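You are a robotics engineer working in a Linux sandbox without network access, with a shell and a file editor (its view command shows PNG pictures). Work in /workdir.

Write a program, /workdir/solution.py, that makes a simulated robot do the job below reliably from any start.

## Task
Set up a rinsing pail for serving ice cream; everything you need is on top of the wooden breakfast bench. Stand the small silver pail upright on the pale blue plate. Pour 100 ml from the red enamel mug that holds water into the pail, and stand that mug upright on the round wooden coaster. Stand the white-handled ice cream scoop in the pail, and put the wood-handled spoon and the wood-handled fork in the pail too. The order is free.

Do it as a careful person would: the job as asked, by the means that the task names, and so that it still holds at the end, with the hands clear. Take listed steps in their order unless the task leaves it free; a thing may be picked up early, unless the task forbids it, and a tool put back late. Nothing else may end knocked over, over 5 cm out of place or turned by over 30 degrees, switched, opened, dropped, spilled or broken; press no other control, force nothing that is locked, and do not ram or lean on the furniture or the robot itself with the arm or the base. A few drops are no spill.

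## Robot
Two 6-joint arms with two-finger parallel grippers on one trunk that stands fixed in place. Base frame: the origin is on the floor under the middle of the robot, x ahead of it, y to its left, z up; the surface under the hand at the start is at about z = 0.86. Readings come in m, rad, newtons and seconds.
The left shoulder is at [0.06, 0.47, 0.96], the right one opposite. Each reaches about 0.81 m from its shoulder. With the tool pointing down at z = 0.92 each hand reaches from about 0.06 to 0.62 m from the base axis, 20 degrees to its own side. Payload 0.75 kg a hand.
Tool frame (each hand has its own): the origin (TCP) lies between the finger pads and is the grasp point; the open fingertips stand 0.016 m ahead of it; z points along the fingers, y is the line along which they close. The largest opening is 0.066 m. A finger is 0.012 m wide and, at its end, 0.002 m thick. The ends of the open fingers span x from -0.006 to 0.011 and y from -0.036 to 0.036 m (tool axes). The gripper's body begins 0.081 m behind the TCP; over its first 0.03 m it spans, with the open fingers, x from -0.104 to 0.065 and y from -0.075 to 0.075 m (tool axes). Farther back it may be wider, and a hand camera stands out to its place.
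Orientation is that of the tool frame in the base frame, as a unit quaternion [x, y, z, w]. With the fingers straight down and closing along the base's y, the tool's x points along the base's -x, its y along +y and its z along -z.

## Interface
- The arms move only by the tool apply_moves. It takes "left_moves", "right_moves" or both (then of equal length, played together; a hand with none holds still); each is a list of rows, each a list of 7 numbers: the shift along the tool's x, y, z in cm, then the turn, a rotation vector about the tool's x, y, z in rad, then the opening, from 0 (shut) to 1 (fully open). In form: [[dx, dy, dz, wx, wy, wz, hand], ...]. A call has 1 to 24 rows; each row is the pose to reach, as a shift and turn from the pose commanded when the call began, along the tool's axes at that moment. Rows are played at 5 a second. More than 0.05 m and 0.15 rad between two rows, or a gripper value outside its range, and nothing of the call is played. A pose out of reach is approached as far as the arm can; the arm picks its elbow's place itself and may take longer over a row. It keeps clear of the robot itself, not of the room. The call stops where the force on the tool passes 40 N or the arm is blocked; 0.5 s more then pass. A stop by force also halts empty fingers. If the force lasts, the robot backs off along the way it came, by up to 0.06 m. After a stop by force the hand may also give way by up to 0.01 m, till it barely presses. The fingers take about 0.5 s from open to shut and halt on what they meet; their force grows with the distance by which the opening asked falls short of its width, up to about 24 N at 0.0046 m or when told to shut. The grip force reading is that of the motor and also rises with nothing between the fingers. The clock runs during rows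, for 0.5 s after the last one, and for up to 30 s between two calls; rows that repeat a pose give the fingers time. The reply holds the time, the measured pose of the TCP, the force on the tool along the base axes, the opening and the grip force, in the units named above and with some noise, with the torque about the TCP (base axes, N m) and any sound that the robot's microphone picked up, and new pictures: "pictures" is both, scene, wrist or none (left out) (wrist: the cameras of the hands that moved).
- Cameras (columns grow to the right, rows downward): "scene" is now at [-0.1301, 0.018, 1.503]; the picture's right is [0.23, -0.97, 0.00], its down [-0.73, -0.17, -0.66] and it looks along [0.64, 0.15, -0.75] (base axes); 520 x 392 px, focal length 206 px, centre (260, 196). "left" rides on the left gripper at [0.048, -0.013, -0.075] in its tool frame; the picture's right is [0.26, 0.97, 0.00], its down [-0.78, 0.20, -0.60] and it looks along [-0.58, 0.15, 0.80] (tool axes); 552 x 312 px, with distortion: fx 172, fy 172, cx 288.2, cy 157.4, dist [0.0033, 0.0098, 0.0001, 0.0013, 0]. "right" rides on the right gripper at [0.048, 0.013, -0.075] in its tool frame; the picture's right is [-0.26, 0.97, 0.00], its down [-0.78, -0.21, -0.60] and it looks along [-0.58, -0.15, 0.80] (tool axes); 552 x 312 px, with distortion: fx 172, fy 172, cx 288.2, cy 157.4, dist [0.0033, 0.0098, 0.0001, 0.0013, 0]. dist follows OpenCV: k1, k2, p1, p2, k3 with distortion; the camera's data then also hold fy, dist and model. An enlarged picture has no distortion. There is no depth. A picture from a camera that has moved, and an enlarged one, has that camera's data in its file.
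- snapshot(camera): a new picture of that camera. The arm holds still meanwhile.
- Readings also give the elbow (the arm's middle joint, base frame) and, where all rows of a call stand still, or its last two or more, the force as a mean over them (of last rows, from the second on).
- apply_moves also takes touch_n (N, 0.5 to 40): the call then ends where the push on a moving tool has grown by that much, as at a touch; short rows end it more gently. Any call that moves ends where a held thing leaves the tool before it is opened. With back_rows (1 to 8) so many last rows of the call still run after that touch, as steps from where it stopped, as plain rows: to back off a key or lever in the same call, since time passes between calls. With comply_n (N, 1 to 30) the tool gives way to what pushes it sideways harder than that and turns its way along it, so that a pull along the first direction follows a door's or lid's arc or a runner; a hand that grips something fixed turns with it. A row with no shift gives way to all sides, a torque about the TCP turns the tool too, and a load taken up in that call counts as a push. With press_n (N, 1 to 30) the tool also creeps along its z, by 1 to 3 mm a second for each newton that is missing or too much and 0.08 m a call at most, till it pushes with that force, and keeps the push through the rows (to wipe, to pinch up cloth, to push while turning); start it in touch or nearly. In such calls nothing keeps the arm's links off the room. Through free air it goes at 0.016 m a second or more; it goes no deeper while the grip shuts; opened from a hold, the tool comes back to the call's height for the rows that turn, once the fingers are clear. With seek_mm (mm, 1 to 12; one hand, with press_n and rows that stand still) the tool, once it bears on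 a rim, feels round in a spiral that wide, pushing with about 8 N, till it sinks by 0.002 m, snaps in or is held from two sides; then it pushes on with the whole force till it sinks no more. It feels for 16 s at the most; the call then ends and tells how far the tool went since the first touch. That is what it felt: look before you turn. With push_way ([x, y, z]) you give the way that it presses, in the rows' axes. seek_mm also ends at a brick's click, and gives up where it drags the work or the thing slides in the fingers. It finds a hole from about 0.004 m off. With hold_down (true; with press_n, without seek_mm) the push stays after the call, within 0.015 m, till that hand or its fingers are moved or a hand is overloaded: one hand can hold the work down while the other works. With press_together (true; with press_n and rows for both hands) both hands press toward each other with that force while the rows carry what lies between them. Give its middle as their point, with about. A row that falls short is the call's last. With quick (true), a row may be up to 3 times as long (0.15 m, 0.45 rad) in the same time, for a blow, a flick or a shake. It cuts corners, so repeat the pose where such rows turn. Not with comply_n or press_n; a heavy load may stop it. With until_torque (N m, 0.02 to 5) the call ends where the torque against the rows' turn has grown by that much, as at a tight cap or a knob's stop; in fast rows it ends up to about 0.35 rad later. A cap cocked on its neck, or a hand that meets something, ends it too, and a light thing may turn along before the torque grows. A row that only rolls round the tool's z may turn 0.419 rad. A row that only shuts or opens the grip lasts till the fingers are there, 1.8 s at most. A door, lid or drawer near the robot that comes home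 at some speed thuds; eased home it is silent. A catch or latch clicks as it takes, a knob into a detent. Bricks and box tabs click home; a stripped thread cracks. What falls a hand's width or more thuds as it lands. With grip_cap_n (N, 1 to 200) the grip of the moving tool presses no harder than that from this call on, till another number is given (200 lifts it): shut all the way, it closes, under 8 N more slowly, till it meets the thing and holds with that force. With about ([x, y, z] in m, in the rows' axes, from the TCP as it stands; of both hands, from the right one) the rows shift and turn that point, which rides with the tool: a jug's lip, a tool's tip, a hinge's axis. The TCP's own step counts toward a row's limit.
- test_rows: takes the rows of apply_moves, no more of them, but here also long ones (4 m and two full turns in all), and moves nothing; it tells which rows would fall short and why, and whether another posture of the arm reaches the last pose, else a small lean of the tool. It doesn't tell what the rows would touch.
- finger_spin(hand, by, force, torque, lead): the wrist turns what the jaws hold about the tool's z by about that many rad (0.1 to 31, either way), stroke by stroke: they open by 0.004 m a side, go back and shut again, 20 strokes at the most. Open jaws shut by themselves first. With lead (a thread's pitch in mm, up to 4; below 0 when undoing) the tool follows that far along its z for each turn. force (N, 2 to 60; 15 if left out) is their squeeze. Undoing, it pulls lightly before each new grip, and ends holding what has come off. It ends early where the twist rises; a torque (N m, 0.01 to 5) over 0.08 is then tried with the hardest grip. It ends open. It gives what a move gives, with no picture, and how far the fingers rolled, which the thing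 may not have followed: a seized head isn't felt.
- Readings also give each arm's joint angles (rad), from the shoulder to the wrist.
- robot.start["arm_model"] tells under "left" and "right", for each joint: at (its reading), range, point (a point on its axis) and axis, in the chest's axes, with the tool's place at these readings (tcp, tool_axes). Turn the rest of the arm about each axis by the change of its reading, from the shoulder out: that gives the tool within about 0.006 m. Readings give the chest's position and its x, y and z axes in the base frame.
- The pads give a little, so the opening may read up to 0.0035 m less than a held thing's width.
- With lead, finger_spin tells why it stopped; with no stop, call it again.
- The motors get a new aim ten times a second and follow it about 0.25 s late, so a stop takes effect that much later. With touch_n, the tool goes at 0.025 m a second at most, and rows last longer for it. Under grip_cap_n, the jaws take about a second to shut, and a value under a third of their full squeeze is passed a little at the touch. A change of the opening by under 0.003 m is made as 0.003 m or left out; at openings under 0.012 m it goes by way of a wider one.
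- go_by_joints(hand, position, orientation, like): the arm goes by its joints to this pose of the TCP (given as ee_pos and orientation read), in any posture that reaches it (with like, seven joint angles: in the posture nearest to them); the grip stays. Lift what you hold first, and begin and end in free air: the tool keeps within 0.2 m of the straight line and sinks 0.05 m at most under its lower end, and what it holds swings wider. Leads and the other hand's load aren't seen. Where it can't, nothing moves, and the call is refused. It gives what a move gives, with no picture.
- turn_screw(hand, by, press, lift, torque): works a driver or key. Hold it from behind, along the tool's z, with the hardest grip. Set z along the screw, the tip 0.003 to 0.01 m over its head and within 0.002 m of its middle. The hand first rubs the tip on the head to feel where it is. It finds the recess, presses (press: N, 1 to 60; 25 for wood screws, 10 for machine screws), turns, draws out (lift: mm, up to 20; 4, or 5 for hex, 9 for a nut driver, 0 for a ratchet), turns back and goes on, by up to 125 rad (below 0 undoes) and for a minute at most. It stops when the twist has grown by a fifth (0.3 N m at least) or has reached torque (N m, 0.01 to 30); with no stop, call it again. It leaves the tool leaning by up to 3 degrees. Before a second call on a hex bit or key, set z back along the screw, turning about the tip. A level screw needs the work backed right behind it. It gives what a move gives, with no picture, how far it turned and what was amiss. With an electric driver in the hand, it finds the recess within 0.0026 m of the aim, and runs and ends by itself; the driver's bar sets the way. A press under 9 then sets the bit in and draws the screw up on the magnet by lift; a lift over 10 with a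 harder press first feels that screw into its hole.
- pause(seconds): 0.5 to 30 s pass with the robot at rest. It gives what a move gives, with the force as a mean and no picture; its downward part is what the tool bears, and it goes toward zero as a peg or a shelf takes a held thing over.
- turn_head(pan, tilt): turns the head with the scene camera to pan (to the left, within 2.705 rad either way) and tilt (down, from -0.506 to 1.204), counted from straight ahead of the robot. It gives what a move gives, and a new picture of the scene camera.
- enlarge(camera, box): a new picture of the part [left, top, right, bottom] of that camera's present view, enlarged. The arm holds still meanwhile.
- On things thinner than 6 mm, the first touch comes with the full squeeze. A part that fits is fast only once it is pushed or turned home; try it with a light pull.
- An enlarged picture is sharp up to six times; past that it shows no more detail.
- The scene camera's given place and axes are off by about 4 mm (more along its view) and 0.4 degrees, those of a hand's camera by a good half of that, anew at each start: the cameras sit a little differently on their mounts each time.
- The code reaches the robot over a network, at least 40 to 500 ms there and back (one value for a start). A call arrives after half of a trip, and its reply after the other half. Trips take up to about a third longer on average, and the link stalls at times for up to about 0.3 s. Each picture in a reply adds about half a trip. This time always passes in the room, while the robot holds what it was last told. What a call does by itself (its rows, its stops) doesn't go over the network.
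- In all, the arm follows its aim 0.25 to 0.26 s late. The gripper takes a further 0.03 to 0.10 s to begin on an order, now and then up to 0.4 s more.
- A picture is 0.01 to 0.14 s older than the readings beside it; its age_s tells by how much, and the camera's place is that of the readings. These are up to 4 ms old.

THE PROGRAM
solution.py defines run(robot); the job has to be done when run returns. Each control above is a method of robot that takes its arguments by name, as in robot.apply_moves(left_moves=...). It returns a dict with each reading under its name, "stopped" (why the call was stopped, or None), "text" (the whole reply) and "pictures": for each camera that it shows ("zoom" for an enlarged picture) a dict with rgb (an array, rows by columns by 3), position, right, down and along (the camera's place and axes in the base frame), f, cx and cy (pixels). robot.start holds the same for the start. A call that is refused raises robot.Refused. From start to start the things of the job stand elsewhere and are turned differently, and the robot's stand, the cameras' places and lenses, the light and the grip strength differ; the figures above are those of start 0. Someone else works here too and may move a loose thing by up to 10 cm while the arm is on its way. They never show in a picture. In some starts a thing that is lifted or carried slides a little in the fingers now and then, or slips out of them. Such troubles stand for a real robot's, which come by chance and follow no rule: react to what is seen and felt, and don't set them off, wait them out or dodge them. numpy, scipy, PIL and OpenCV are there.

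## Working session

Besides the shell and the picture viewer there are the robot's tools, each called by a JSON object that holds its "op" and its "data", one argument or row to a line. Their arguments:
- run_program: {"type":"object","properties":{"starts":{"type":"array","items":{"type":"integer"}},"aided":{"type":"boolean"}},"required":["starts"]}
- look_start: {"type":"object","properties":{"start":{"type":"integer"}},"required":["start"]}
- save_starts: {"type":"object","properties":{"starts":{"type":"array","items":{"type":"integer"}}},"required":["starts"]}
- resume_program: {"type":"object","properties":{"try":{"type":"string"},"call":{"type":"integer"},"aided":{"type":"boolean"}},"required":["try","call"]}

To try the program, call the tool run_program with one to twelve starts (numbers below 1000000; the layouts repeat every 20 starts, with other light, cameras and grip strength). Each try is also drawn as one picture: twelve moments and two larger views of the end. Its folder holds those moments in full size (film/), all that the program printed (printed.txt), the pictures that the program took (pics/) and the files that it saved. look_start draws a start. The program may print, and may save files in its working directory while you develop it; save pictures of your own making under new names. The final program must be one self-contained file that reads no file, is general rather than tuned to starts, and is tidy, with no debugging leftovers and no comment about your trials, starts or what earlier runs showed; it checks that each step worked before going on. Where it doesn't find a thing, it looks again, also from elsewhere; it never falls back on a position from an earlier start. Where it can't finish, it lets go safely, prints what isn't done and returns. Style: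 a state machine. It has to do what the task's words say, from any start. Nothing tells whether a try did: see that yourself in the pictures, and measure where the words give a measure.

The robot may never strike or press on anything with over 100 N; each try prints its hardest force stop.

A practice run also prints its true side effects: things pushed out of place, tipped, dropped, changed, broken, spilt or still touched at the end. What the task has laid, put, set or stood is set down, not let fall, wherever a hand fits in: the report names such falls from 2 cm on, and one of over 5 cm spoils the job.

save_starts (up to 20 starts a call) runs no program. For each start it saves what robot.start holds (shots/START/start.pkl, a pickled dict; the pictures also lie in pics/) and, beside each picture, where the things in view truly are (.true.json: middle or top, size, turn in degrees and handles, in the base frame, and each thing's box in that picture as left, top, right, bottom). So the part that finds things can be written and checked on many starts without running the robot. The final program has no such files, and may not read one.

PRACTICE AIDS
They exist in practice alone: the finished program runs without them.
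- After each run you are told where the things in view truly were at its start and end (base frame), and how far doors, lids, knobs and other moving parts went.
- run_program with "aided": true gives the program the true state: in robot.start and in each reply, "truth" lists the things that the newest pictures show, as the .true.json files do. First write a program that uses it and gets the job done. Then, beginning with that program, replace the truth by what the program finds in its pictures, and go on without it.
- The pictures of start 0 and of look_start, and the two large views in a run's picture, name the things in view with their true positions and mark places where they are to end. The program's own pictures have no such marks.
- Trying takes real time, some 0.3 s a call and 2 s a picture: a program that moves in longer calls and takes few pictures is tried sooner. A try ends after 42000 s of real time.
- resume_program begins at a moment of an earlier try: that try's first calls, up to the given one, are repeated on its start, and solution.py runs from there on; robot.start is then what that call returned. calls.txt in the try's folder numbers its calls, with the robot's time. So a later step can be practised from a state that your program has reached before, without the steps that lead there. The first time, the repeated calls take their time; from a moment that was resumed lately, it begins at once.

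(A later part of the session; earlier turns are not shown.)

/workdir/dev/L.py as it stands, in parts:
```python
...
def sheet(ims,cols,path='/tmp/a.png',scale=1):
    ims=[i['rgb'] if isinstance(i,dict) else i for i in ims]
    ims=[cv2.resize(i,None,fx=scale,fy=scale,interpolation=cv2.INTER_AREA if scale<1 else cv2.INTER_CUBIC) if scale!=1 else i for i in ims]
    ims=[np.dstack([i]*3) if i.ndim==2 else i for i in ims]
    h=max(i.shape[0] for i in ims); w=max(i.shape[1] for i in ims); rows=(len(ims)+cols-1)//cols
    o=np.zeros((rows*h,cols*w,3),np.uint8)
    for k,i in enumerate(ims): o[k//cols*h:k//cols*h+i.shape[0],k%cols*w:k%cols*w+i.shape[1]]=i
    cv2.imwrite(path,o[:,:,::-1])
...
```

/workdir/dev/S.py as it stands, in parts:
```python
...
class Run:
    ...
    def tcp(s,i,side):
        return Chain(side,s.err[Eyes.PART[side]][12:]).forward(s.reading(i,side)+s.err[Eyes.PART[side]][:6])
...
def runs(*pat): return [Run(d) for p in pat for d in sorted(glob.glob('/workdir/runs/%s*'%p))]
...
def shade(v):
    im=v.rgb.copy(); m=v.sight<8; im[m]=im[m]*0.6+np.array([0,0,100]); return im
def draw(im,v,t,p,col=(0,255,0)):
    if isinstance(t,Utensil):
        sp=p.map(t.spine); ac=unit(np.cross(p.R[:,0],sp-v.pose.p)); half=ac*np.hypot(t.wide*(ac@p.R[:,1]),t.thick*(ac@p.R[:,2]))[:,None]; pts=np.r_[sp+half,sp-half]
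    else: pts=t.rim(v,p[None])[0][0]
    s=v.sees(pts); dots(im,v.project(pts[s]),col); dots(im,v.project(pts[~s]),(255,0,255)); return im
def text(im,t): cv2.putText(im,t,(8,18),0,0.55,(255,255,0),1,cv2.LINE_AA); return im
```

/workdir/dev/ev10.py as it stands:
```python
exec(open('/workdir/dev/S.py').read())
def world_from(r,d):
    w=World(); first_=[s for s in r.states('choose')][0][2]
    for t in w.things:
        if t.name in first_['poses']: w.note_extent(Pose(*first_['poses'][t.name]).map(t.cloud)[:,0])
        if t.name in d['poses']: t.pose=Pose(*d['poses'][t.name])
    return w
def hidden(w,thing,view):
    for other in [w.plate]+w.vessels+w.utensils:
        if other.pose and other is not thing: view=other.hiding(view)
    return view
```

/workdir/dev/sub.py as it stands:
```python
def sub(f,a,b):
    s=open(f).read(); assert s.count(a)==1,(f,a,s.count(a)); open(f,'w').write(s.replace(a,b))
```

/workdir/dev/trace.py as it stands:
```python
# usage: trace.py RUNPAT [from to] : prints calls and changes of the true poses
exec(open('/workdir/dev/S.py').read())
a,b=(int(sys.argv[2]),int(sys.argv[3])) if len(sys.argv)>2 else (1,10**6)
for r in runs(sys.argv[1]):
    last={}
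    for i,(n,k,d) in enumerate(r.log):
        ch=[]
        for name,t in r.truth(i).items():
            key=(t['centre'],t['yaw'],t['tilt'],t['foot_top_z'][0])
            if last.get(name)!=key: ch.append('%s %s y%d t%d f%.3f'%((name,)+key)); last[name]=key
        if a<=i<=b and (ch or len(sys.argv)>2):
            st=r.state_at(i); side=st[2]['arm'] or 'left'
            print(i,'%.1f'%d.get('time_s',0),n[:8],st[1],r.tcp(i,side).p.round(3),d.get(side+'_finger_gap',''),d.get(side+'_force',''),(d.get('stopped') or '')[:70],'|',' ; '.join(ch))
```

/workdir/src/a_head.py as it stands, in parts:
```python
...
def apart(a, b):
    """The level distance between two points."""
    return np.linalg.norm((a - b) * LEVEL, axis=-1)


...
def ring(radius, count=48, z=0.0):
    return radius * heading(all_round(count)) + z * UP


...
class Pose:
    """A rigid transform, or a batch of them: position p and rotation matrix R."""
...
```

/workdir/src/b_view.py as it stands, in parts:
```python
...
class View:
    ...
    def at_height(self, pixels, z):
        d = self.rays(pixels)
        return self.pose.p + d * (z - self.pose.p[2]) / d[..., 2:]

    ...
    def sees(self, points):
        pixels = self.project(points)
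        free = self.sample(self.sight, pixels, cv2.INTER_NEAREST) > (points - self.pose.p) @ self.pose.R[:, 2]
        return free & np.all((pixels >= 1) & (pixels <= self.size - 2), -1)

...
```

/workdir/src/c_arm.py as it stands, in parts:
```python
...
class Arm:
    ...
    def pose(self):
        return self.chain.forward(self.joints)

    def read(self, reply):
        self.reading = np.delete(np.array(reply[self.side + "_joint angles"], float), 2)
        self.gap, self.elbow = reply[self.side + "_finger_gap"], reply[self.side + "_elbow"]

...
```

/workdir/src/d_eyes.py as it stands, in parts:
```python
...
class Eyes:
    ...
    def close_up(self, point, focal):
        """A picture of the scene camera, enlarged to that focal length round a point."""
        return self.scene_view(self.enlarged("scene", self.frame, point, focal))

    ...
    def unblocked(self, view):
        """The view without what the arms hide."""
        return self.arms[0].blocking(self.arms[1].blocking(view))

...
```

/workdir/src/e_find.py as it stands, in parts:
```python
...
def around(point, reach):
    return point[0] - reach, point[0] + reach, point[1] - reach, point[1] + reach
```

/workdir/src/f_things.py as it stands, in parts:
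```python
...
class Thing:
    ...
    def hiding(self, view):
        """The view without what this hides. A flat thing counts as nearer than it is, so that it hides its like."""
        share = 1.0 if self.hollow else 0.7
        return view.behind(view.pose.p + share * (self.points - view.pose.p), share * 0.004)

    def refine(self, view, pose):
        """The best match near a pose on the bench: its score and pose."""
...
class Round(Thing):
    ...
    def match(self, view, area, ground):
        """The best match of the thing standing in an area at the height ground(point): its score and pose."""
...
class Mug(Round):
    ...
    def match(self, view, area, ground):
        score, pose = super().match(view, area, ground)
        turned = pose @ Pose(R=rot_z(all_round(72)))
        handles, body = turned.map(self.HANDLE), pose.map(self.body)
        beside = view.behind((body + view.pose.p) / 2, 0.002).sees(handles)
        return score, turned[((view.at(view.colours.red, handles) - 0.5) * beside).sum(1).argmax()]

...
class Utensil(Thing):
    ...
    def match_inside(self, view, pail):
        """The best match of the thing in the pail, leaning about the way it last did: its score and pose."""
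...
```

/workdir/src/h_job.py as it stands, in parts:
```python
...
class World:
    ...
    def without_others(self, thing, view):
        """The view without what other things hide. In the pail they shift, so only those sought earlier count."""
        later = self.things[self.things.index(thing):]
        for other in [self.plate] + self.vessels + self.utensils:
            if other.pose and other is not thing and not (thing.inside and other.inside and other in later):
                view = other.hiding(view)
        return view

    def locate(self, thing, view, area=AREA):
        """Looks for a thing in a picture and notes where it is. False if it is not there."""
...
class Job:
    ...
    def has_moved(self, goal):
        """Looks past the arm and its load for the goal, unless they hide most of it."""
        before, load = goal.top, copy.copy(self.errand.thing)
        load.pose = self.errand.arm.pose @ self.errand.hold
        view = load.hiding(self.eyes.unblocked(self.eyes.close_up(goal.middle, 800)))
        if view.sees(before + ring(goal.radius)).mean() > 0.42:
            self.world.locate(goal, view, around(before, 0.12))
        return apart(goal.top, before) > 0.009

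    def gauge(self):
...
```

{"op": "run_program", "data": {
  "starts": [1100,1101,1106,1109,1116,1118],
  "aided": true
}}

```text
start 1100: the program ran to its end; ended at 681 s after 344 calls; force stops 0; side effects: cabin spoon on the floor; picture: runs/030_start1100/film.png
truly, at the start (base frame, m): ice pail middle [0.43, -0.03, 0.91], turned 90.0 degrees; dessert plate middle [0.39, 0.15, 0.866], turned 90.0 degrees; enamel camping mug middle [0.422, 0.351, 0.897], turned 81.0 degrees; birch coaster middle [0.424, 0.48, 0.864], turned 97.0 degrees; ice cream scoop middle [0.29, 0.451, 0.873], turned -113.0 degrees; wood-handled spoon middle [0.294, -0.073, 0.864], turned 62.0 degrees; wood-handled fork middle [0.33, -0.209, 0.864], turned 77.0 degrees; enamel water jug middle [0.573, -0.43, 0.945], turned -150.0 degrees; halved orange middle [0.558, 0.205, 0.892], turned 170.0 degrees; halved orange middle [0.558, 0.295, 0.892], turned -150.0 degrees; stoneware mug middle [0.561, 0.025, 0.905], turned -120.0 degrees; batter jug middle [0.583, -0.668, 0.92], turned -110.0 degrees; small cutting board middle [0.6, 0.25, 0.867], turned 90.0 degrees; walnut middle [0.538, 0.432, 0.881], turned 130.0 degrees; ground coffee jar middle [0.57, -0.23, 0.903], turned -90.0 degrees; walnut middle [0.568, 0.416, 0.881], turned -20.0 degrees
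truly, at the end (base frame, m): ice pail middle [0.391, 0.147, 0.923], turned 118.0 degrees; dessert plate middle [0.39, 0.15, 0.866], turned 90.0 degrees; enamel camping mug middle [0.433, 0.468, 0.906], turned -50.0 degrees; birch coaster middle [0.424, 0.48, 0.864], turned 97.0 degrees; ice cream scoop middle [0.407, 0.162, 0.946], turned -116.0 degrees; wood-handled fork middle [0.382, 0.121, 0.947], turned 21.0 degrees
truly, parts that move: breakfast bench third top drawer slides from 0 (shut) to 710 (open) mm: 0 at the start, 0 to 0 on the way, 0 at the end; coffee mill crank turns from 0 (shut) to 360 (open) degrees: 0 at the start, 0 to 0 on the way, 0 at the end; coffee brewer switch turns from 0 (shut) to 50 (open) degrees: -0 at the start, -0 to -0 on the way, -0 at the end
Setback in approach: the fork has been moved
Not done: the fork is not in the pail; the fork cannot be seen; the spoon cannot be seen.
verify: fill 139.9 left 45.3 score 0.93 POURED 94.6

start 1101: the program ran to its end; ended at 550 s after 297 calls; force stops 0; side effects: none; picture: runs/030_start1101/film.png
truly, at the start (base frame, m): ice pail middle [0.43, -0.03, 0.91], turned 90.0 degrees; dessert plate middle [0.39, 0.15, 0.866], turned 90.0 degrees; enamel camping mug middle [0.432, 0.324, 0.897], turned 81.0 degrees; birch coaster middle [0.406, 0.467, 0.864], turned 92.0 degrees; ice cream scoop middle [0.277, 0.41, 0.873], turned 85.0 degrees; wood-handled spoon middle [0.305, -0.223, 0.864], turned -106.0 degrees; wood-handled fork middle [0.336, -0.095, 0.864], turned 90.0 degrees; enamel water jug middle [0.573, -0.43, 0.945], turned -150.0 degrees; halved orange middle [0.558, 0.205, 0.892], turned 170.0 degrees; halved orange middle [0.558, 0.295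, 0.892], turned -150.0 degrees; batter jug middle [0.583, -0.668, 0.92], turned -110.0 degrees; stoneware mug middle [0.561, 0.025, 0.905], turned -120.0 degrees; small cutting board middle [0.6, 0.25, 0.867], turned 90.0 degrees; ground coffee jar middle [0.57, -0.23, 0.903], turned -90.0 degrees
truly, at the end (base frame, m): ice pail middle [0.39, 0.149, 0.923], turned 120.0 degrees; dessert plate middle [0.39, 0.15, 0.866], turned 90.0 degrees; enamel camping mug middle [0.388, 0.459, 0.906], turned -160.0 degrees; birch coaster middle [0.406, 0.467, 0.864], turned 92.0 degrees; ice cream scoop middle [0.392, 0.167, 0.947], turned -99.0 degrees; wood-handled fork middle [0.377, 0.123, 0.949], turned 41.0 degrees
truly, parts that move: breakfast bench third top drawer slides from 0 (shut) to 710 (open) mm: 0 at the start, 0 to 0 on the way, 0 at the end; coffee mill crank turns from 0 (shut) to 360 (open) degrees: 0 at the start, 0 to 0 on the way, 0 at the end
The rinsing pail is set up.
verify: fill 145.8 left 51.5 score 0.94 POURED 94.3

start 1106: the program ran to its end; ended at 488 s after 249 calls; force stops 0; side effects: none; picture: runs/030_start1106/film.png
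truly, at the start (base frame, m): ice pail middle [0.38, -0.03, 0.91], turned 90.0 degrees; dessert plate middle [0.34, 0.15, 0.866], turned 90.0 degrees; enamel camping mug middle [0.38, 0.348, 0.897], turned 90.0 degrees; birch coaster middle [0.366, 0.56, 0.864], turned 135.0 degrees; ice cream scoop middle [0.226, 0.415, 0.873], turned 77.0 degrees; wood-handled spoon middle [0.244, -0.21, 0.864], turned -71.0 degrees; wood-handled fork middle [0.286, -0.095, 0.864], turned 90.0 degrees; enamel water jug middle [0.523, -0.43, 0.945], turned -150.0 degrees; halved orange middle [0.508, 0.205, 0.892], turned 170.0 degrees; halved orange middle [0.508, 0.295, 0.892], turned -150.0 degrees; batter jug middle [0.533, -0.668, 0.92], turned -110.0 degrees; stoneware mug middle [0.511, 0.025, 0.905], turned -120.0 degrees; small cutting board middle [0.55, 0.25, 0.867], turned 90.0 degrees; walnut middle [0.488, 0.432, 0.881], turned 130.0 degrees; ground coffee jar middle [0.52, -0.23, 0.903], turned -90.0 degrees; halved orange middle [0.593, 0.205, 0.892], turned 90.0 degrees
truly, at the end (base frame, m): ice pail middle [0.333, 0.146, 0.923], turned 67.0 degrees; dessert plate middle [0.34, 0.15, 0.866], turned 90.0 degrees; enamel camping mug middle [0.347, 0.547, 0.906], turned -138.0 degrees; birch coaster middle [0.366, 0.56, 0.864], turned 135.0 degrees; ice cream scoop middle [0.344, 0.163, 0.948], turned -100.0 degrees; wood-handled spoon middle [0.327, 0.128, 0.951], turned 108.0 degrees; wood-handled fork middle [0.334, 0.122, 0.945], turned 38.0 degrees
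truly, parts that move: coffee mill crank turns from 0 (shut) to 360 (open) degrees: 0 at the start, 0 to 0 on the way, 0 at the end; breakfast bench third top drawer slides from 0 (shut) to 710 (open) mm: 0 at the start, 0 to 0 on the way, 0 at the end; waffle iron switch turns from 0 (shut) to 50 (open) degrees: -0 at the start, -0 to -0 on the way, -0 at the end
The rinsing pail is set up.
verify: fill 147.3 left 40.2 score 0.93 POURED 107.1

start 1109: the program ran to its end; ended at 487 s after 240 calls; force stops 0; side effects: none; picture: runs/030_start1109/film.png
truly, at the start (base frame, m): ice pail middle [0.38, 0.02, 0.91], turned 90.0 degrees; dessert plate middle [0.34, 0.2, 0.866], turned 90.0 degrees; enamel camping mug middle [0.35, 0.363, 0.897], turned -176.0 degrees; birch coaster middle [0.38, 0.492, 0.864], turned 90.0 degrees; ice cream scoop middle [0.277, 0.529, 0.873], turned -78.0 degrees; wood-handled spoon middle [0.243, 0.048, 0.864], turned -92.0 degrees; wood-handled fork middle [0.283, -0.111, 0.864], turned 115.0 degrees; enamel water jug middle [0.523, -0.38, 0.945], turned -150.0 degrees; batter jug middle [0.533, -0.618, 0.92], turned -110.0 degrees; halved orange middle [0.508, 0.345, 0.892], turned -150.0 degrees; halved orange middle [0.508, 0.255, 0.892], turned 170.0 degrees; walnut middle [0.488, 0.482, 0.881], turned 130.0 degrees; small cutting board middle [0.55, 0.3, 0.867], turned 90.0 degrees; walnut middle [0.518, 0.466, 0.881], turned -20.0 degrees; stoneware mug middle [0.511, 0.075, 0.905], turned -120.0 degrees; halved orange middle [0.593, 0.345, 0.892], turned 130.0 degrees
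truly, at the end (base frame, m): ice pail middle [0.344, 0.199, 0.923], turned 79.0 degrees; dessert plate middle [0.34, 0.2, 0.866], turned 90.0 degrees; enamel camping mug middle [0.371, 0.507, 0.906], turned 120.0 degrees; birch coaster middle [0.38, 0.492, 0.864], turned 90.0 degrees; ice cream scoop middle [0.358, 0.216, 0.946], turned -121.0 degrees; wood-handled spoon middle [0.327, 0.179, 0.946], turned 36.0 degrees; wood-handled fork middle [0.343, 0.173, 0.946], turned -137.0 degrees
truly, parts that move: breakfast bench third top drawer slides from 0 (shut) to 710 (open) mm: 0 at the start, 0 to 0 on the way, 0 at the end; waffle iron switch turns from 0 (shut) to 50 (open) degrees: -0 at the start, -0 to -0 on the way, -0 at the end; waffle iron lid turns from 0 (shut) to 100 (open) degrees: -0 at the start, -0 to -0 on the way, -0 at the end
The rinsing pail is set up.
verify: fill 133.7 left 34.5 score 0.94 POURED 99.2

start 1116: the program ran to its end; ended at 605 s after 341 calls; force stops 0; side effects: none; picture: runs/030_start1116/film.png
truly, at the start (base frame, m): ice pail middle [0.43, -0.03, 0.91], turned 90.0 degrees; dessert plate middle [0.39, 0.15, 0.866], turned 90.0 degrees; enamel camping mug middle [0.417, 0.364, 0.897], turned 4.0 degrees; birch coaster middle [0.394, 0.466, 0.864], turned -93.0 degrees; ice cream scoop middle [0.275, 0.378, 0.873], turned 83.0 degrees; wood-handled spoon middle [0.296, -0.246, 0.864], turned 73.0 degrees; wood-handled fork middle [0.332, -0.157, 0.864], turned -100.0 degrees; enamel water jug middle [0.573, -0.43, 0.945], turned -150.0 degrees; halved orange middle [0.558, 0.205, 0.892], turned 170.0 degrees; halved orange middle [0.558, 0.295, 0.892], turned -150.0 degrees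; stoneware mug middle [0.561, 0.025, 0.905], turned -120.0 degrees; batter jug middle [0.583, -0.668, 0.92], turned -110.0 degrees; small cutting board middle [0.6, 0.25, 0.867], turned 90.0 degrees; ground coffee jar middle [0.57, -0.23, 0.903], turned -90.0 degrees; walnut middle [0.538, 0.432, 0.881], turned 130.0 degrees; halved orange middle [0.643, 0.205, 0.892], turned 90.0 degrees
truly, at the end (base frame, m): ice pail middle [0.391, 0.145, 0.923], turned 72.0 degrees; dessert plate middle [0.39, 0.15, 0.866], turned 90.0 degrees; enamel camping mug middle [0.411, 0.461, 0.906], turned -10.0 degrees; birch coaster middle [0.394, 0.466, 0.864], turned -93.0 degrees; ice cream scoop middle [0.4, 0.163, 0.948], turned -98.0 degrees; wood-handled spoon middle [0.381, 0.12, 0.94], turned 66.0 degrees; wood-handled fork middle [0.396, 0.12, 0.948], turned -117.0 degrees
truly, parts that move: breakfast bench third top drawer slides from 0 (shut) to 710 (open) mm: 0 at the start, 0 to 0 on the way, 0 at the end; coffee brewer switch turns from 0 (shut) to 50 (open) degrees: -0 at the start, -0 to -0 on the way, -0 at the end; coffee mill crank turns from 0 (shut) to 360 (open) degrees: 0 at the start, 0 to 0 on the way, 0 at the end; breakfast bench second top drawer slides from 0 (shut) to 710 (open) mm: 0 at the start, 0 to 0 on the way, 0 at the end
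Setback in carry: stopped in row 5 (right hand): the held thing left the tool; the commanded pose is now the measured one
The rinsing pail is set up.
verify: fill 150.7 left 55.0 score 0.92 POURED 95.6

start 1118: the program ran to its end; ended at 511 s after 260 calls; force stops 0; side effects: none; picture: runs/030_start1118/film.png
truly, at the start (base frame, m): ice pail middle [0.43, -0.03, 0.91], turned 90.0 degrees; dessert plate middle [0.337, 0.158, 0.866], turned -93.0 degrees; enamel camping mug middle [0.43, 0.348, 0.897], turned 90.0 degrees; birch coaster middle [0.42, 0.495, 0.864], turned -31.0 degrees; ice cream scoop middle [0.31, 0.439, 0.873], turned 95.0 degrees; wood-handled spoon middle [0.371, -0.226, 0.864], turned 38.0 degrees; wood-handled fork middle [0.336, -0.095, 0.864], turned 90.0 degrees; enamel water jug middle [0.573, -0.43, 0.945], turned -150.0 degrees; halved orange middle [0.558, 0.295, 0.892], turned -150.0 degrees; halved orange middle [0.558, 0.205, 0.892], turned 170.0 degrees; walnut middle [0.538, 0.432, 0.881], turned 130.0 degrees; walnut middle [0.568, 0.416, 0.881], turned -20.0 degrees; batter jug middle [0.583, -0.668, 0.92], turned -110.0 degrees; small cutting board middle [0.6, 0.25, 0.867], turned 90.0 degrees; walnut middle [0.566, 0.451, 0.881], turned 80.0 degrees; walnut middle [0.599, 0.433, 0.881], turned -170.0 degrees
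truly, at the end (base frame, m): ice pail middle [0.341, 0.155, 0.923], turned 126.0 degrees; dessert plate middle [0.337, 0.158, 0.866], turned -93.0 degrees; enamel camping mug middle [0.42, 0.512, 0.906], turned 90.0 degrees; birch coaster middle [0.42, 0.495, 0.864], turned -31.0 degrees; ice cream scoop middle [0.365, 0.174, 0.95], turned -103.0 degrees; wood-handled spoon middle [0.346, 0.142, 0.943], turned 88.0 degrees; wood-handled fork middle [0.355, 0.138, 0.943], turned 34.0 degrees
truly, parts that move: breakfast bench third top drawer slides from 0 (shut) to 710 (open) mm: 0 at the start, 0 to 0 on the way, 0 at the end; coffee mill crank turns from 0 (shut) to 360 (open) degrees: 0 at the start, 0 to 0 on the way, 0 at the end
Setback in approach: the spoon has been moved
The rinsing pail is set up.
verify: fill 143.8 left 46.3 score 0.94 POURED 97.5
```

```bash
cd /workdir; python3 dev/trace.py 030_start1100 186 240 | grep -v "enlarge\|snapshot\|pause" | cut -c1-250
```

```text
186 345.9 apply_mo travel [0.412 0.052 1.157] 0.0139 [1.5, 4.7, -6.4]  | fork [0.401, 0.092, 1.098] y125 t90 f1.013
188 350.6 apply_mo insert [0.393 0.081 1.029] 0.0139 [-4.8, -14.7, 4.3]  | fork [0.381, 0.12, 0.969] y125 t90 f0.885
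189 351.9 apply_mo let_go [0.393 0.081 1.03 ] 0.0228 [-4.1, -15.3, 4.4]  | fork [0.381, 0.121, 0.962] y125 t90 f0.877
190 353.2 apply_mo let_go [0.392 0.081 1.03 ] 0.0377 [-3.0, -14.8, 3.9]  | scoop [0.407, 0.162, 0.946] y-116 t48 f0.866 ; fork [0.383, 0.119, 0.96] y124 t90 f0.877
191 355.3 apply_mo let_go [0.349 0.061 1.016] 0.0377 [5.2, 16.1, -7.5]  | scoop [0.407, 0.162, 0.946] y-116 t48 f0.865 ; fork [0.382, 0.121, 0.947] y21 t44 f0.877
192 359.5 apply_mo travel [ 0.524 -0.276  1.208] 0.0377 [6.8, 7.0, -3.0]  | 
193 363.6 apply_mo travel [ 0.361 -0.65   1.263] 0.0377 [2.3, -0.3, -5.8]  | 
194 367.7 apply_mo travel [ 0.146 -0.733  1.203] 0.0377 [-2.9, 9.7, -13.1]  | 
195 368.8 go_by_jo travel [ 0.121 -0.74   1.198] 0.0377 [2.4, -5.2, 8.3]  | 
200 381.7 apply_mo travel [ 0.452 -0.492  1.105] 0.0377 [-9.8, 0.3, -4.1]  | 
201 386.0 apply_mo travel [ 0.353 -0.105  0.942] 0.0377 [2.6, 1.1, 6.2]  | 
206 391.7 apply_mo confirm [ 0.355 -0.105  0.9  ] 0.0377 [1.4, 2.9, 6.4]  | 
209 394.8 apply_mo confirm [ 0.356 -0.106  0.882] 0.0377 [0.5, 1.8, 6.0]  | 
210 396.1 apply_mo confirm [ 0.355 -0.104  0.878] 0.0377 [2.6, 0.3, 6.1]  | 
211 397.4 apply_mo confirm [ 0.355 -0.103  0.876] 0.0377 [0.2, 1.2, 7.9]  | 
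212 398.8 apply_mo confirm [ 0.356 -0.104  0.876] 0.0388 [-3.6, -3.9, 9.0]  | 
213 400.3 apply_mo confirm [ 0.356 -0.104  0.877] 0.0388 [4.9, 3.7, 20.7]  | 
214 401.3 apply_mo confirm [ 0.356 -0.104  0.877] 0.0388 [-3.2, -5.5, 12.2]  | 
217 404.4 apply_mo take [ 0.355 -0.105  0.876] 0.0238 [-4.6, -6.8, 11.5]  | 
218 405.9 apply_mo take [ 0.355 -0.105  0.876] 0.0139 [-4.4, -6.0, 9.3]  | spoon [0.294, -0.073, 0.865] y62 t0 f0.860
219 407.6 apply_mo take [ 0.355 -0.104  0.903] 0.0139 [-0.2, 0.3, -8.8]  | spoon [0.295, -0.072, 0.89] y63 t0 f0.885
220 409.3 apply_mo take [ 0.357 -0.104  0.933] 0.0139 [0.0, 1.6, -9.0]  | spoon [0.296, -0.072, 0.921] y63 t0 f0.916
221 418.8 apply_mo travel [0.358 0.066 1.141] 0.0139 [-3.9, -15.3, -2.8]  | spoon [0.37, 0.104, 1.079] y93 t90 f0.997
223 428.8 apply_mo travel [0.211 0.148 1.122] 0.0139 [1.6, 20.7, -0.5]  | spoon [0.261, 0.131, 1.068] y147 t90 f0.992
224 430.2 apply_mo travel [0.212 0.148 1.122] 0.0139 [-0.5, 20.3, -0.3]  | spoon [0.261, 0.131, 1.068] y148 t90 f0.992
225 431.5 apply_mo travel [0.209 0.148 1.124] 0.0139 [0.4, 3.3, -7.5]  | spoon [0.259, 0.13, 1.07] y147 t90 f0.994
227 435.9 apply_mo insert [0.244 0.126 0.997] 0.0139 [0.8, 3.1, 5.6]  | spoon [0.295, 0.108, 0.943] y148 t90 f0.867
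228 437.2 apply_mo let_go [0.245 0.125 0.996] 0.0228 [0.3, -0.8, 4.4]  | spoon [0.246, 0.091, 0.873] y-17 t99 f0.838
229 438.6 apply_mo let_go [0.246 0.125 0.997] 0.0377 [-1.1, 1.6, 4.3]  | spoon [0.227, 0.126, 0.037] y-65 t157 f0.000
230 440.7 apply_mo let_go [0.213 0.089 1.005] 0.0377 [3.2, 15.5, -5.4]  | 
231 446.0 apply_mo travel [ 0.52  -0.372  1.187] 0.0377 [1.9, 1.3, -7.4]  | 
232 451.3 apply_mo travel [ 0.146 -0.73   1.204] 0.0377 [-2.7, 10.2, -12.1]  | spoon [0.228, 0.126, 0.037] y-65 t157 f0.000
233 452.4 go_by_jo travel [ 0.12  -0.738  1.2  ] 0.0377 [0.9, -0.2, 7.1]  | 
```

```bash
cd /workdir && cat > dev/ev12.py <<'E'
# usage: ev12.py RUNS : has_moved scores (old place, best place)
exec(open('/workdir/dev/ev10.py').read())
ims=[]
for r in runs(*sys.argv[1:]):
    out=[]
    for st in r.states('has_moved'):
        i=st[0]+1; d=st[2]; w=world_from(r,d); r.err=d['errors']; T={t.name:t for t in w.things}; thing=T[d['thing']]
        pouring=[s for s in r.states() if s[0]<=st[0] and s[1] in('pour','carry')][-1][1]=='pour'
        goal=w.plate if thing is w.pail else w.coaster if thing is w.mug and not pouring else w.pail
        load=copy.copy(thing); load.pose=r.tcp(i,d['arm'])@Pose(*d['hold'])
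        v=load.hiding(r.mview(i)); seen=v.sees(goal.top+ring(goal.radius)).mean(); h=w.without_others(goal,v)
        s0,p0=goal.refine(h,goal.pose); s1,p1=goal.match(h,around(goal.top,.12),w.ground)
        out.append('%s>%s %.2f/%.2f old %.2f(%d) best %.2f(%d)'%(thing.name[:3],goal.name[:3],seen,h.sees(goal.top+ring(goal.radius)).mean(),s0,1e3*apart(p0.p,goal.pose.p),s1,1e3*apart(p1.p,goal.pose.p)))
        if apart(p1.p,goal.pose.p)>.009 and s1>goal.enough-.1:
            im=shade(h); draw(im,h,goal,p0,(0,255,255)); draw(im,h,goal,p1); ims.append(text(im,r.name+out[-1]))
    print(r.name[-4:],' | '.join(out))
if ims: sheet(ims[:6],3)
E
python3 dev/ev12.py 029 030
```

```text
1100 pai>pla 0.62/0.62 old 0.98(0) best 0.98(0) | mug>pai 0.75/0.71 old 0.89(0) best 0.89(0) | mug>coa 0.65/0.65 old 0.66(3) best 0.65(4) | sco>pai 0.92/0.83 old 0.90(0) best 0.90(0) | for>pai 0.71/0.52 old 0.90(0) best 0.90(0) | spo>pai 0.46/0.31 old 0.59(0) best 0.59(0)
1101 pai>pla 0.62/0.62 old 0.98(0) best 0.98(0) | mug>pai 0.58/0.54 old 0.89(1) best 0.89(1) | mug>coa 0.65/0.65 old 0.73(2) best 0.73(2) | sco>pai 0.92/0.83 old 0.90(0) best 0.90(0) | for>pai 0.73/0.52 old 0.90(0) best 0.91(0) | spo>pai 0.21/0.17 old 0.16(1) best 0.18(137)
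1102 pai>pla 0.75/0.75 old 0.98(0) best 0.98(0) | mug>pai 0.77/0.73 old 0.92(0) best 0.92(0) | mug>coa 0.67/0.67 old 0.74(3) best 0.74(3) | sco>pai 0.92/0.83 old 0.91(0) best 0.91(0) | for>pai 0.67/0.48 old 0.91(0) best 0.91(0) | spo>pai 0.42/0.31 old 0.66(0) best 0.66(0)
1103 pai>pla 0.60/0.60 old 0.98(0) best 0.98(0) | mug>pai 0.75/0.71 old 0.88(0) best 0.88(0) | mug>coa 0.65/0.65 old 0.71(3) best 0.71(3) | sco>pai 0.79/0.73 old 0.92(0) best 0.91(0) | for>pai 0.75/0.54 old 0.91(0) best 0.91(0) | spo>pai 0.00/0.00 old 0.00(0) best 0.15(103)
1104 pai>pla 0.73/0.73 old 0.98(0) best 0.98(0) | mug>pai 0.77/0.71 old 0.91(0) best 0.91(0) | mug>coa 0.67/0.67 old 0.68(3) best 0.68(3) | sco>pai 0.92/0.83 old 0.89(0) best 0.89(0) | for>pai 0.96/0.73 old 0.90(0) best 0.90(0) | spo>pai 0.94/0.58 old 0.90(0) best 0.90(0)
1105 pai>pla 0.71/0.71 old 0.98(0) best 0.98(0) | mug>pai 0.58/0.54 old 0.88(0) best 0.88(0) | mug>coa 0.62/0.62 old 0.79(1) best 0.79(1) | sco>pai 0.92/0.83 old 0.90(0) best 0.90(0) | for>pai 0.98/0.73 old 0.91(1) best 0.91(1) | spo>pai 0.90/0.50 old 0.90(0) best 0.89(0)
1106 pai>pla 0.73/0.73 old 0.98(0) best 0.98(0) | mug>pai 0.56/0.52 old 0.89(0) best 0.89(0) | mug>coa 0.65/0.65 old 0.64(3) best 0.64(4) | sco>pai 0.90/0.81 old 0.89(0) best 0.89(0) | for>pai 0.75/0.54 old 0.89(0) best 0.90(0) | spo>pai 0.94/0.56 old 0.88(0) best 0.88(0)
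1107 pai>pla 0.67/0.67 old 0.98(0) best 0.98(0) | mug>pai 0.75/0.69 old 0.89(0) best 0.89(0) | mug>coa 0.67/0.67 old 0.79(3) best 0.79(3) | mug>coa 0.60/0.48 old 0.66(0) best 0.65(0) | sco>pai 0.90/0.81 old 0.90(0) best 0.90(0) | for>pai 0.92/0.75 old 0.89(0) best 0.89(0) | spo>pai 0.69/0.50 old 0.89(0) best 0.91(0)
1100 pai>pla 0.62/0.62 old 0.98(0) best 0.98(0) | mug>pai 0.75/0.71 old 0.89(0) best 0.89(0) | mug>coa 0.65/0.65 old 0.67(3) best 0.66(3) | sco>pai 0.92/0.83 old 0.90(0) best 0.89(0) | for>pai 0.71/0.50 old 0.90(1) best 0.90(1) | spo>pai 0.46/0.27 old 0.59(0) best 0.53(73) | spo>pai 0.00/0.00 old 0.00(0) best 0.18(221)
1101 pai>pla 0.62/0.62 old 0.98(0) best 0.98(0) | mug>pai 0.58/0.54 old 0.90(1) best 0.90(1) | mug>coa 0.65/0.65 old 0.71(2) best 0.71(2) | sco>pai 0.92/0.85 old 0.90(0) best 0.90(0) | for>pai 0.73/0.50 old 0.91(0) best 0.91(1) | spo>pai 1.00/0.60 old 0.90(0) best 0.90(0) | spo>pai 0.00/0.00 old 0.00(0) best 0.32(167)
1106 pai>pla 0.71/0.71 old 0.98(0) best 0.98(0) | mug>pai 0.58/0.54 old 0.89(1) best 0.89(1) | mug>coa 0.65/0.65 old 0.62(3) best 0.62(3) | sco>pai 0.90/0.81 old 0.90(0) best 0.90(0) | for>pai 0.75/0.54 old 0.88(0) best 0.88(0) | spo>pai 0.67/0.38 old 0.82(1) best 0.82(1)
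1109 pai>pla 0.73/0.73 old 0.98(0) best 0.98(0) | mug>pai 0.79/0.73 old 0.91(0) best 0.90(0) | mug>coa 0.67/0.67 old 0.65(3) best 0.65(3) | sco>pai 0.90/0.81 old 0.91(0) best 0.91(0) | for>pai 0.98/0.71 old 0.91(0) best 0.91(0) | spo>pai 0.88/0.54 old 0.88(1) best 0.88(1)
1116 pai>pla 0.71/0.71 old 0.98(0) best 0.98(0) | mug>pai 0.56/0.52 old 0.87(0) best 0.87(0) | mug>coa 0.67/0.67 old 0.59(4) best 0.59(4) | sco>pai 0.92/0.83 old 0.89(0) best 0.90(0) | for>pai 0.98/0.73 old 0.88(1) best 0.88(1) | spo>pai 0.50/0.31 old 0.55(0) best 0.53(72) | spo>pai 0.00/0.00 old 0.00(0) best 0.18(224) | spo>pai 0.67/0.42 old 0.77(1) best 0.77(1)
1118 pai>pla 0.58/0.58 old 0.97(0) best 0.97(0) | mug>pai 0.77/0.73 old 0.87(0) best 0.87(0) | mug>coa 0.65/0.65 old 0.69(4) best 0.69(4) | sco>pai 0.90/0.81 old 0.87(0) best 0.87(0) | for>pai 0.92/0.71 old 0.85(1) best 0.85(1) | spo>pai 0.60/0.38 old 0.76(1) best 0.76(0)
```

View /tmp/a.png

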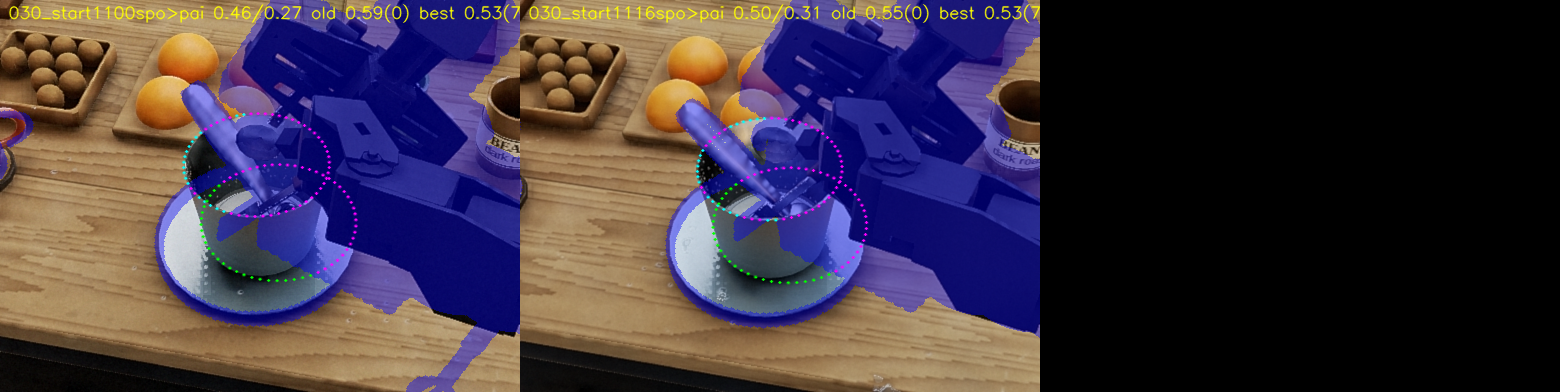

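```bash
cd /workdir && python3 - <<'E'
exec(open('dev/sub.py').read())
sub('src/h_job.py','''        """Looks past the arm and its load for the goal, unless they hide most of it."""
        before, load = goal.top, copy.copy(self.errand.thing)
        load.pose = self.errand.arm.pose @ self.errand.hold
        view = load.hiding(self.eyes.unblocked(self.eyes.close_up(goal.middle, 800)))
        if view.sees(before + ring(goal.radius)).mean() > 0.42:
            self.world.locate(goal, view, around(before, 0.12))
        return apart(goal.top, before) > 0.009
''','''        """Looks past the arm and its load whether the goal has clearly left its place, and notes the new one."""
        load = copy.copy(self.errand.thing)
        load.pose = self.errand.arm.pose @ self.errand.hold
        view = self.world.without_others(goal, load.hiding(self.eyes.unblocked(self.eyes.close_up(goal.middle, 800))))
        in_place = goal.score(view, goal.pose[None], 0.003)[0]
        score, pose = goal.match(view, around(goal.top, 0.12), self.world.ground)
        moved = apart(pose.p, goal.pose.p) > 0.009 and score > 1.4 * max(goal.enough, in_place)
        if moved:
            goal.pose = pose
        return moved
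''')
E
python3 - <<'E'
exec(open('/workdir/dev/ev10.py').read())
ims=[]
for r in runs('030'):
    print(r.name,' '.join('%s%s:%s%.1f'%(s[2]['thing'][:3],'R'*(s[2]['kind']=='Relay'),s[2]['arm'][0],s[2]['cost']) for s in r.states('approach')))
    for st in r.states('search'):
        end=[s[0] for s in r.states('choose') if s[0]>st[0]][0]; w=world_from(r,st[2]); r.err=st[2]['errors']; print(' search',st[0],st[2]['missing'])
        for i in range(st[0]+1,end+1):
            if r.log[i][0]!='enlarge': continue
            v=r.mview(i); im=shade(v); out=[]; spot=v.at_height(v.size/2,.86); w=world_from(r,st[2])
            for t,col in zip(w.utensils,((0,255,0),(0,255,255),(255,255,0))):
                if not(t.inside or t.name in st[2]['missing']): continue
                h=w.without_others(t,v); s=-1
                if t.inside:
                    s,p=t.match_inside(h,w.pail)
                    if s>.22: t.pose=p; draw(im,h,t,p,col); h=t.hiding(h)
                s2,p2=t.match(h,(spot[0]-.2,min(spot[0]+.2,w.back+.02),spot[1]-.2,spot[1]+.2),w.ground)
                if s2>.36: draw(im,h,t,p2,(255,0,0))
                out.append('%s %.2f ly %.2f'%(t.name[:3],s,s2))
            print('   ',i,out); 
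            if any(float(o.split()[1])>.15 or float(o.split()[3])>.36 for o in out): ims.append(text(im,'%s %d'%(r.name[-4:],i)))
sheet(ims[:9],3)
E
```

```text
030_start1100 pai:l1.8 mug:l1.5 sco:l2.6 for:r3.6 spo:r3.6 for:l4.4
 search 241 ['spoon']
    246 ['sco 0.57 ly 0.24', 'for 0.63 ly 0.19', 'spo 0.06 ly 0.19']
    253 ['sco 0.00 ly 0.10', 'for 0.00 ly 0.23', 'spo 0.00 ly 0.47']
    260 ['sco 0.56 ly 0.22', 'for 0.75 ly 0.14', 'spo 0.11 ly 0.14']
    268 ['sco 0.00 ly 0.19', 'for 0.00 ly 0.21', 'spo 0.00 ly 0.18']
    275 ['sco 0.00 ly 0.07', 'for 0.00 ly 0.19', 'spo 0.00 ly 0.22']
 search 296 ['fork', 'spoon']
    300 ['sco 0.00 ly 0.07', 'for -1.00 ly 0.21', 'spo 0.00 ly 0.24']
    307 ['sco 0.48 ly 0.26', 'for -1.00 ly 0.31', 'spo 0.19 ly 0.26']
    314 ['sco 0.00 ly 0.10', 'for -1.00 ly 0.23', 'spo 0.00 ly 0.36']
    321 ['sco 0.57 ly 0.15', 'for -1.00 ly 0.15', 'spo 0.21 ly 0.15']
    329 ['sco 0.00 ly 0.19', 'for -1.00 ly 0.21', 'spo 0.00 ly 0.17']
    336 ['sco 0.00 ly 0.05', 'for -1.00 ly 0.14', 'spo 0.00 ly 0.20']
030_start1101 pai:l1.8 mug:l1.5 sco:l2.2 for:r3.3 spoR:r5.2 spo:l4.1
 search 283 ['spoon']
    288 ['sco 0.37 ly 0.18', 'for 0.40 ly 0.19', 'spo 0.46 ly 0.28']
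030_start1106 pai:l1.8 mug:l1.5 sco:l2.2 for:r3.2 spo:r4.6
030_start1109 pai:l1.8 mug:l1.6 sco:l2.0 for:r3.9 spo:l3.4
030_start1116 pai:l1.8 mug:l1.4 sco:l2.2 for:r3.1 for:r3.2 spo:r3.3 spo:l3.6
 search 313 ['spoon']
    318 ['sco 0.51 ly 0.26', 'for 0.50 ly 0.14', 'spo 0.19 ly 0.13']
    325 ['sco 0.00 ly 0.08', 'for 0.00 ly 0.15', 'spo 0.00 ly 0.16']
    332 ['sco 0.50 ly 0.19', 'for 0.49 ly 0.13', 'spo 0.25 ly 0.14']
030_start1118 pai:l1.8 mug:l1.5 sco:l2.3 for:r2.7 spo:r3.0 spo:r3.1
```

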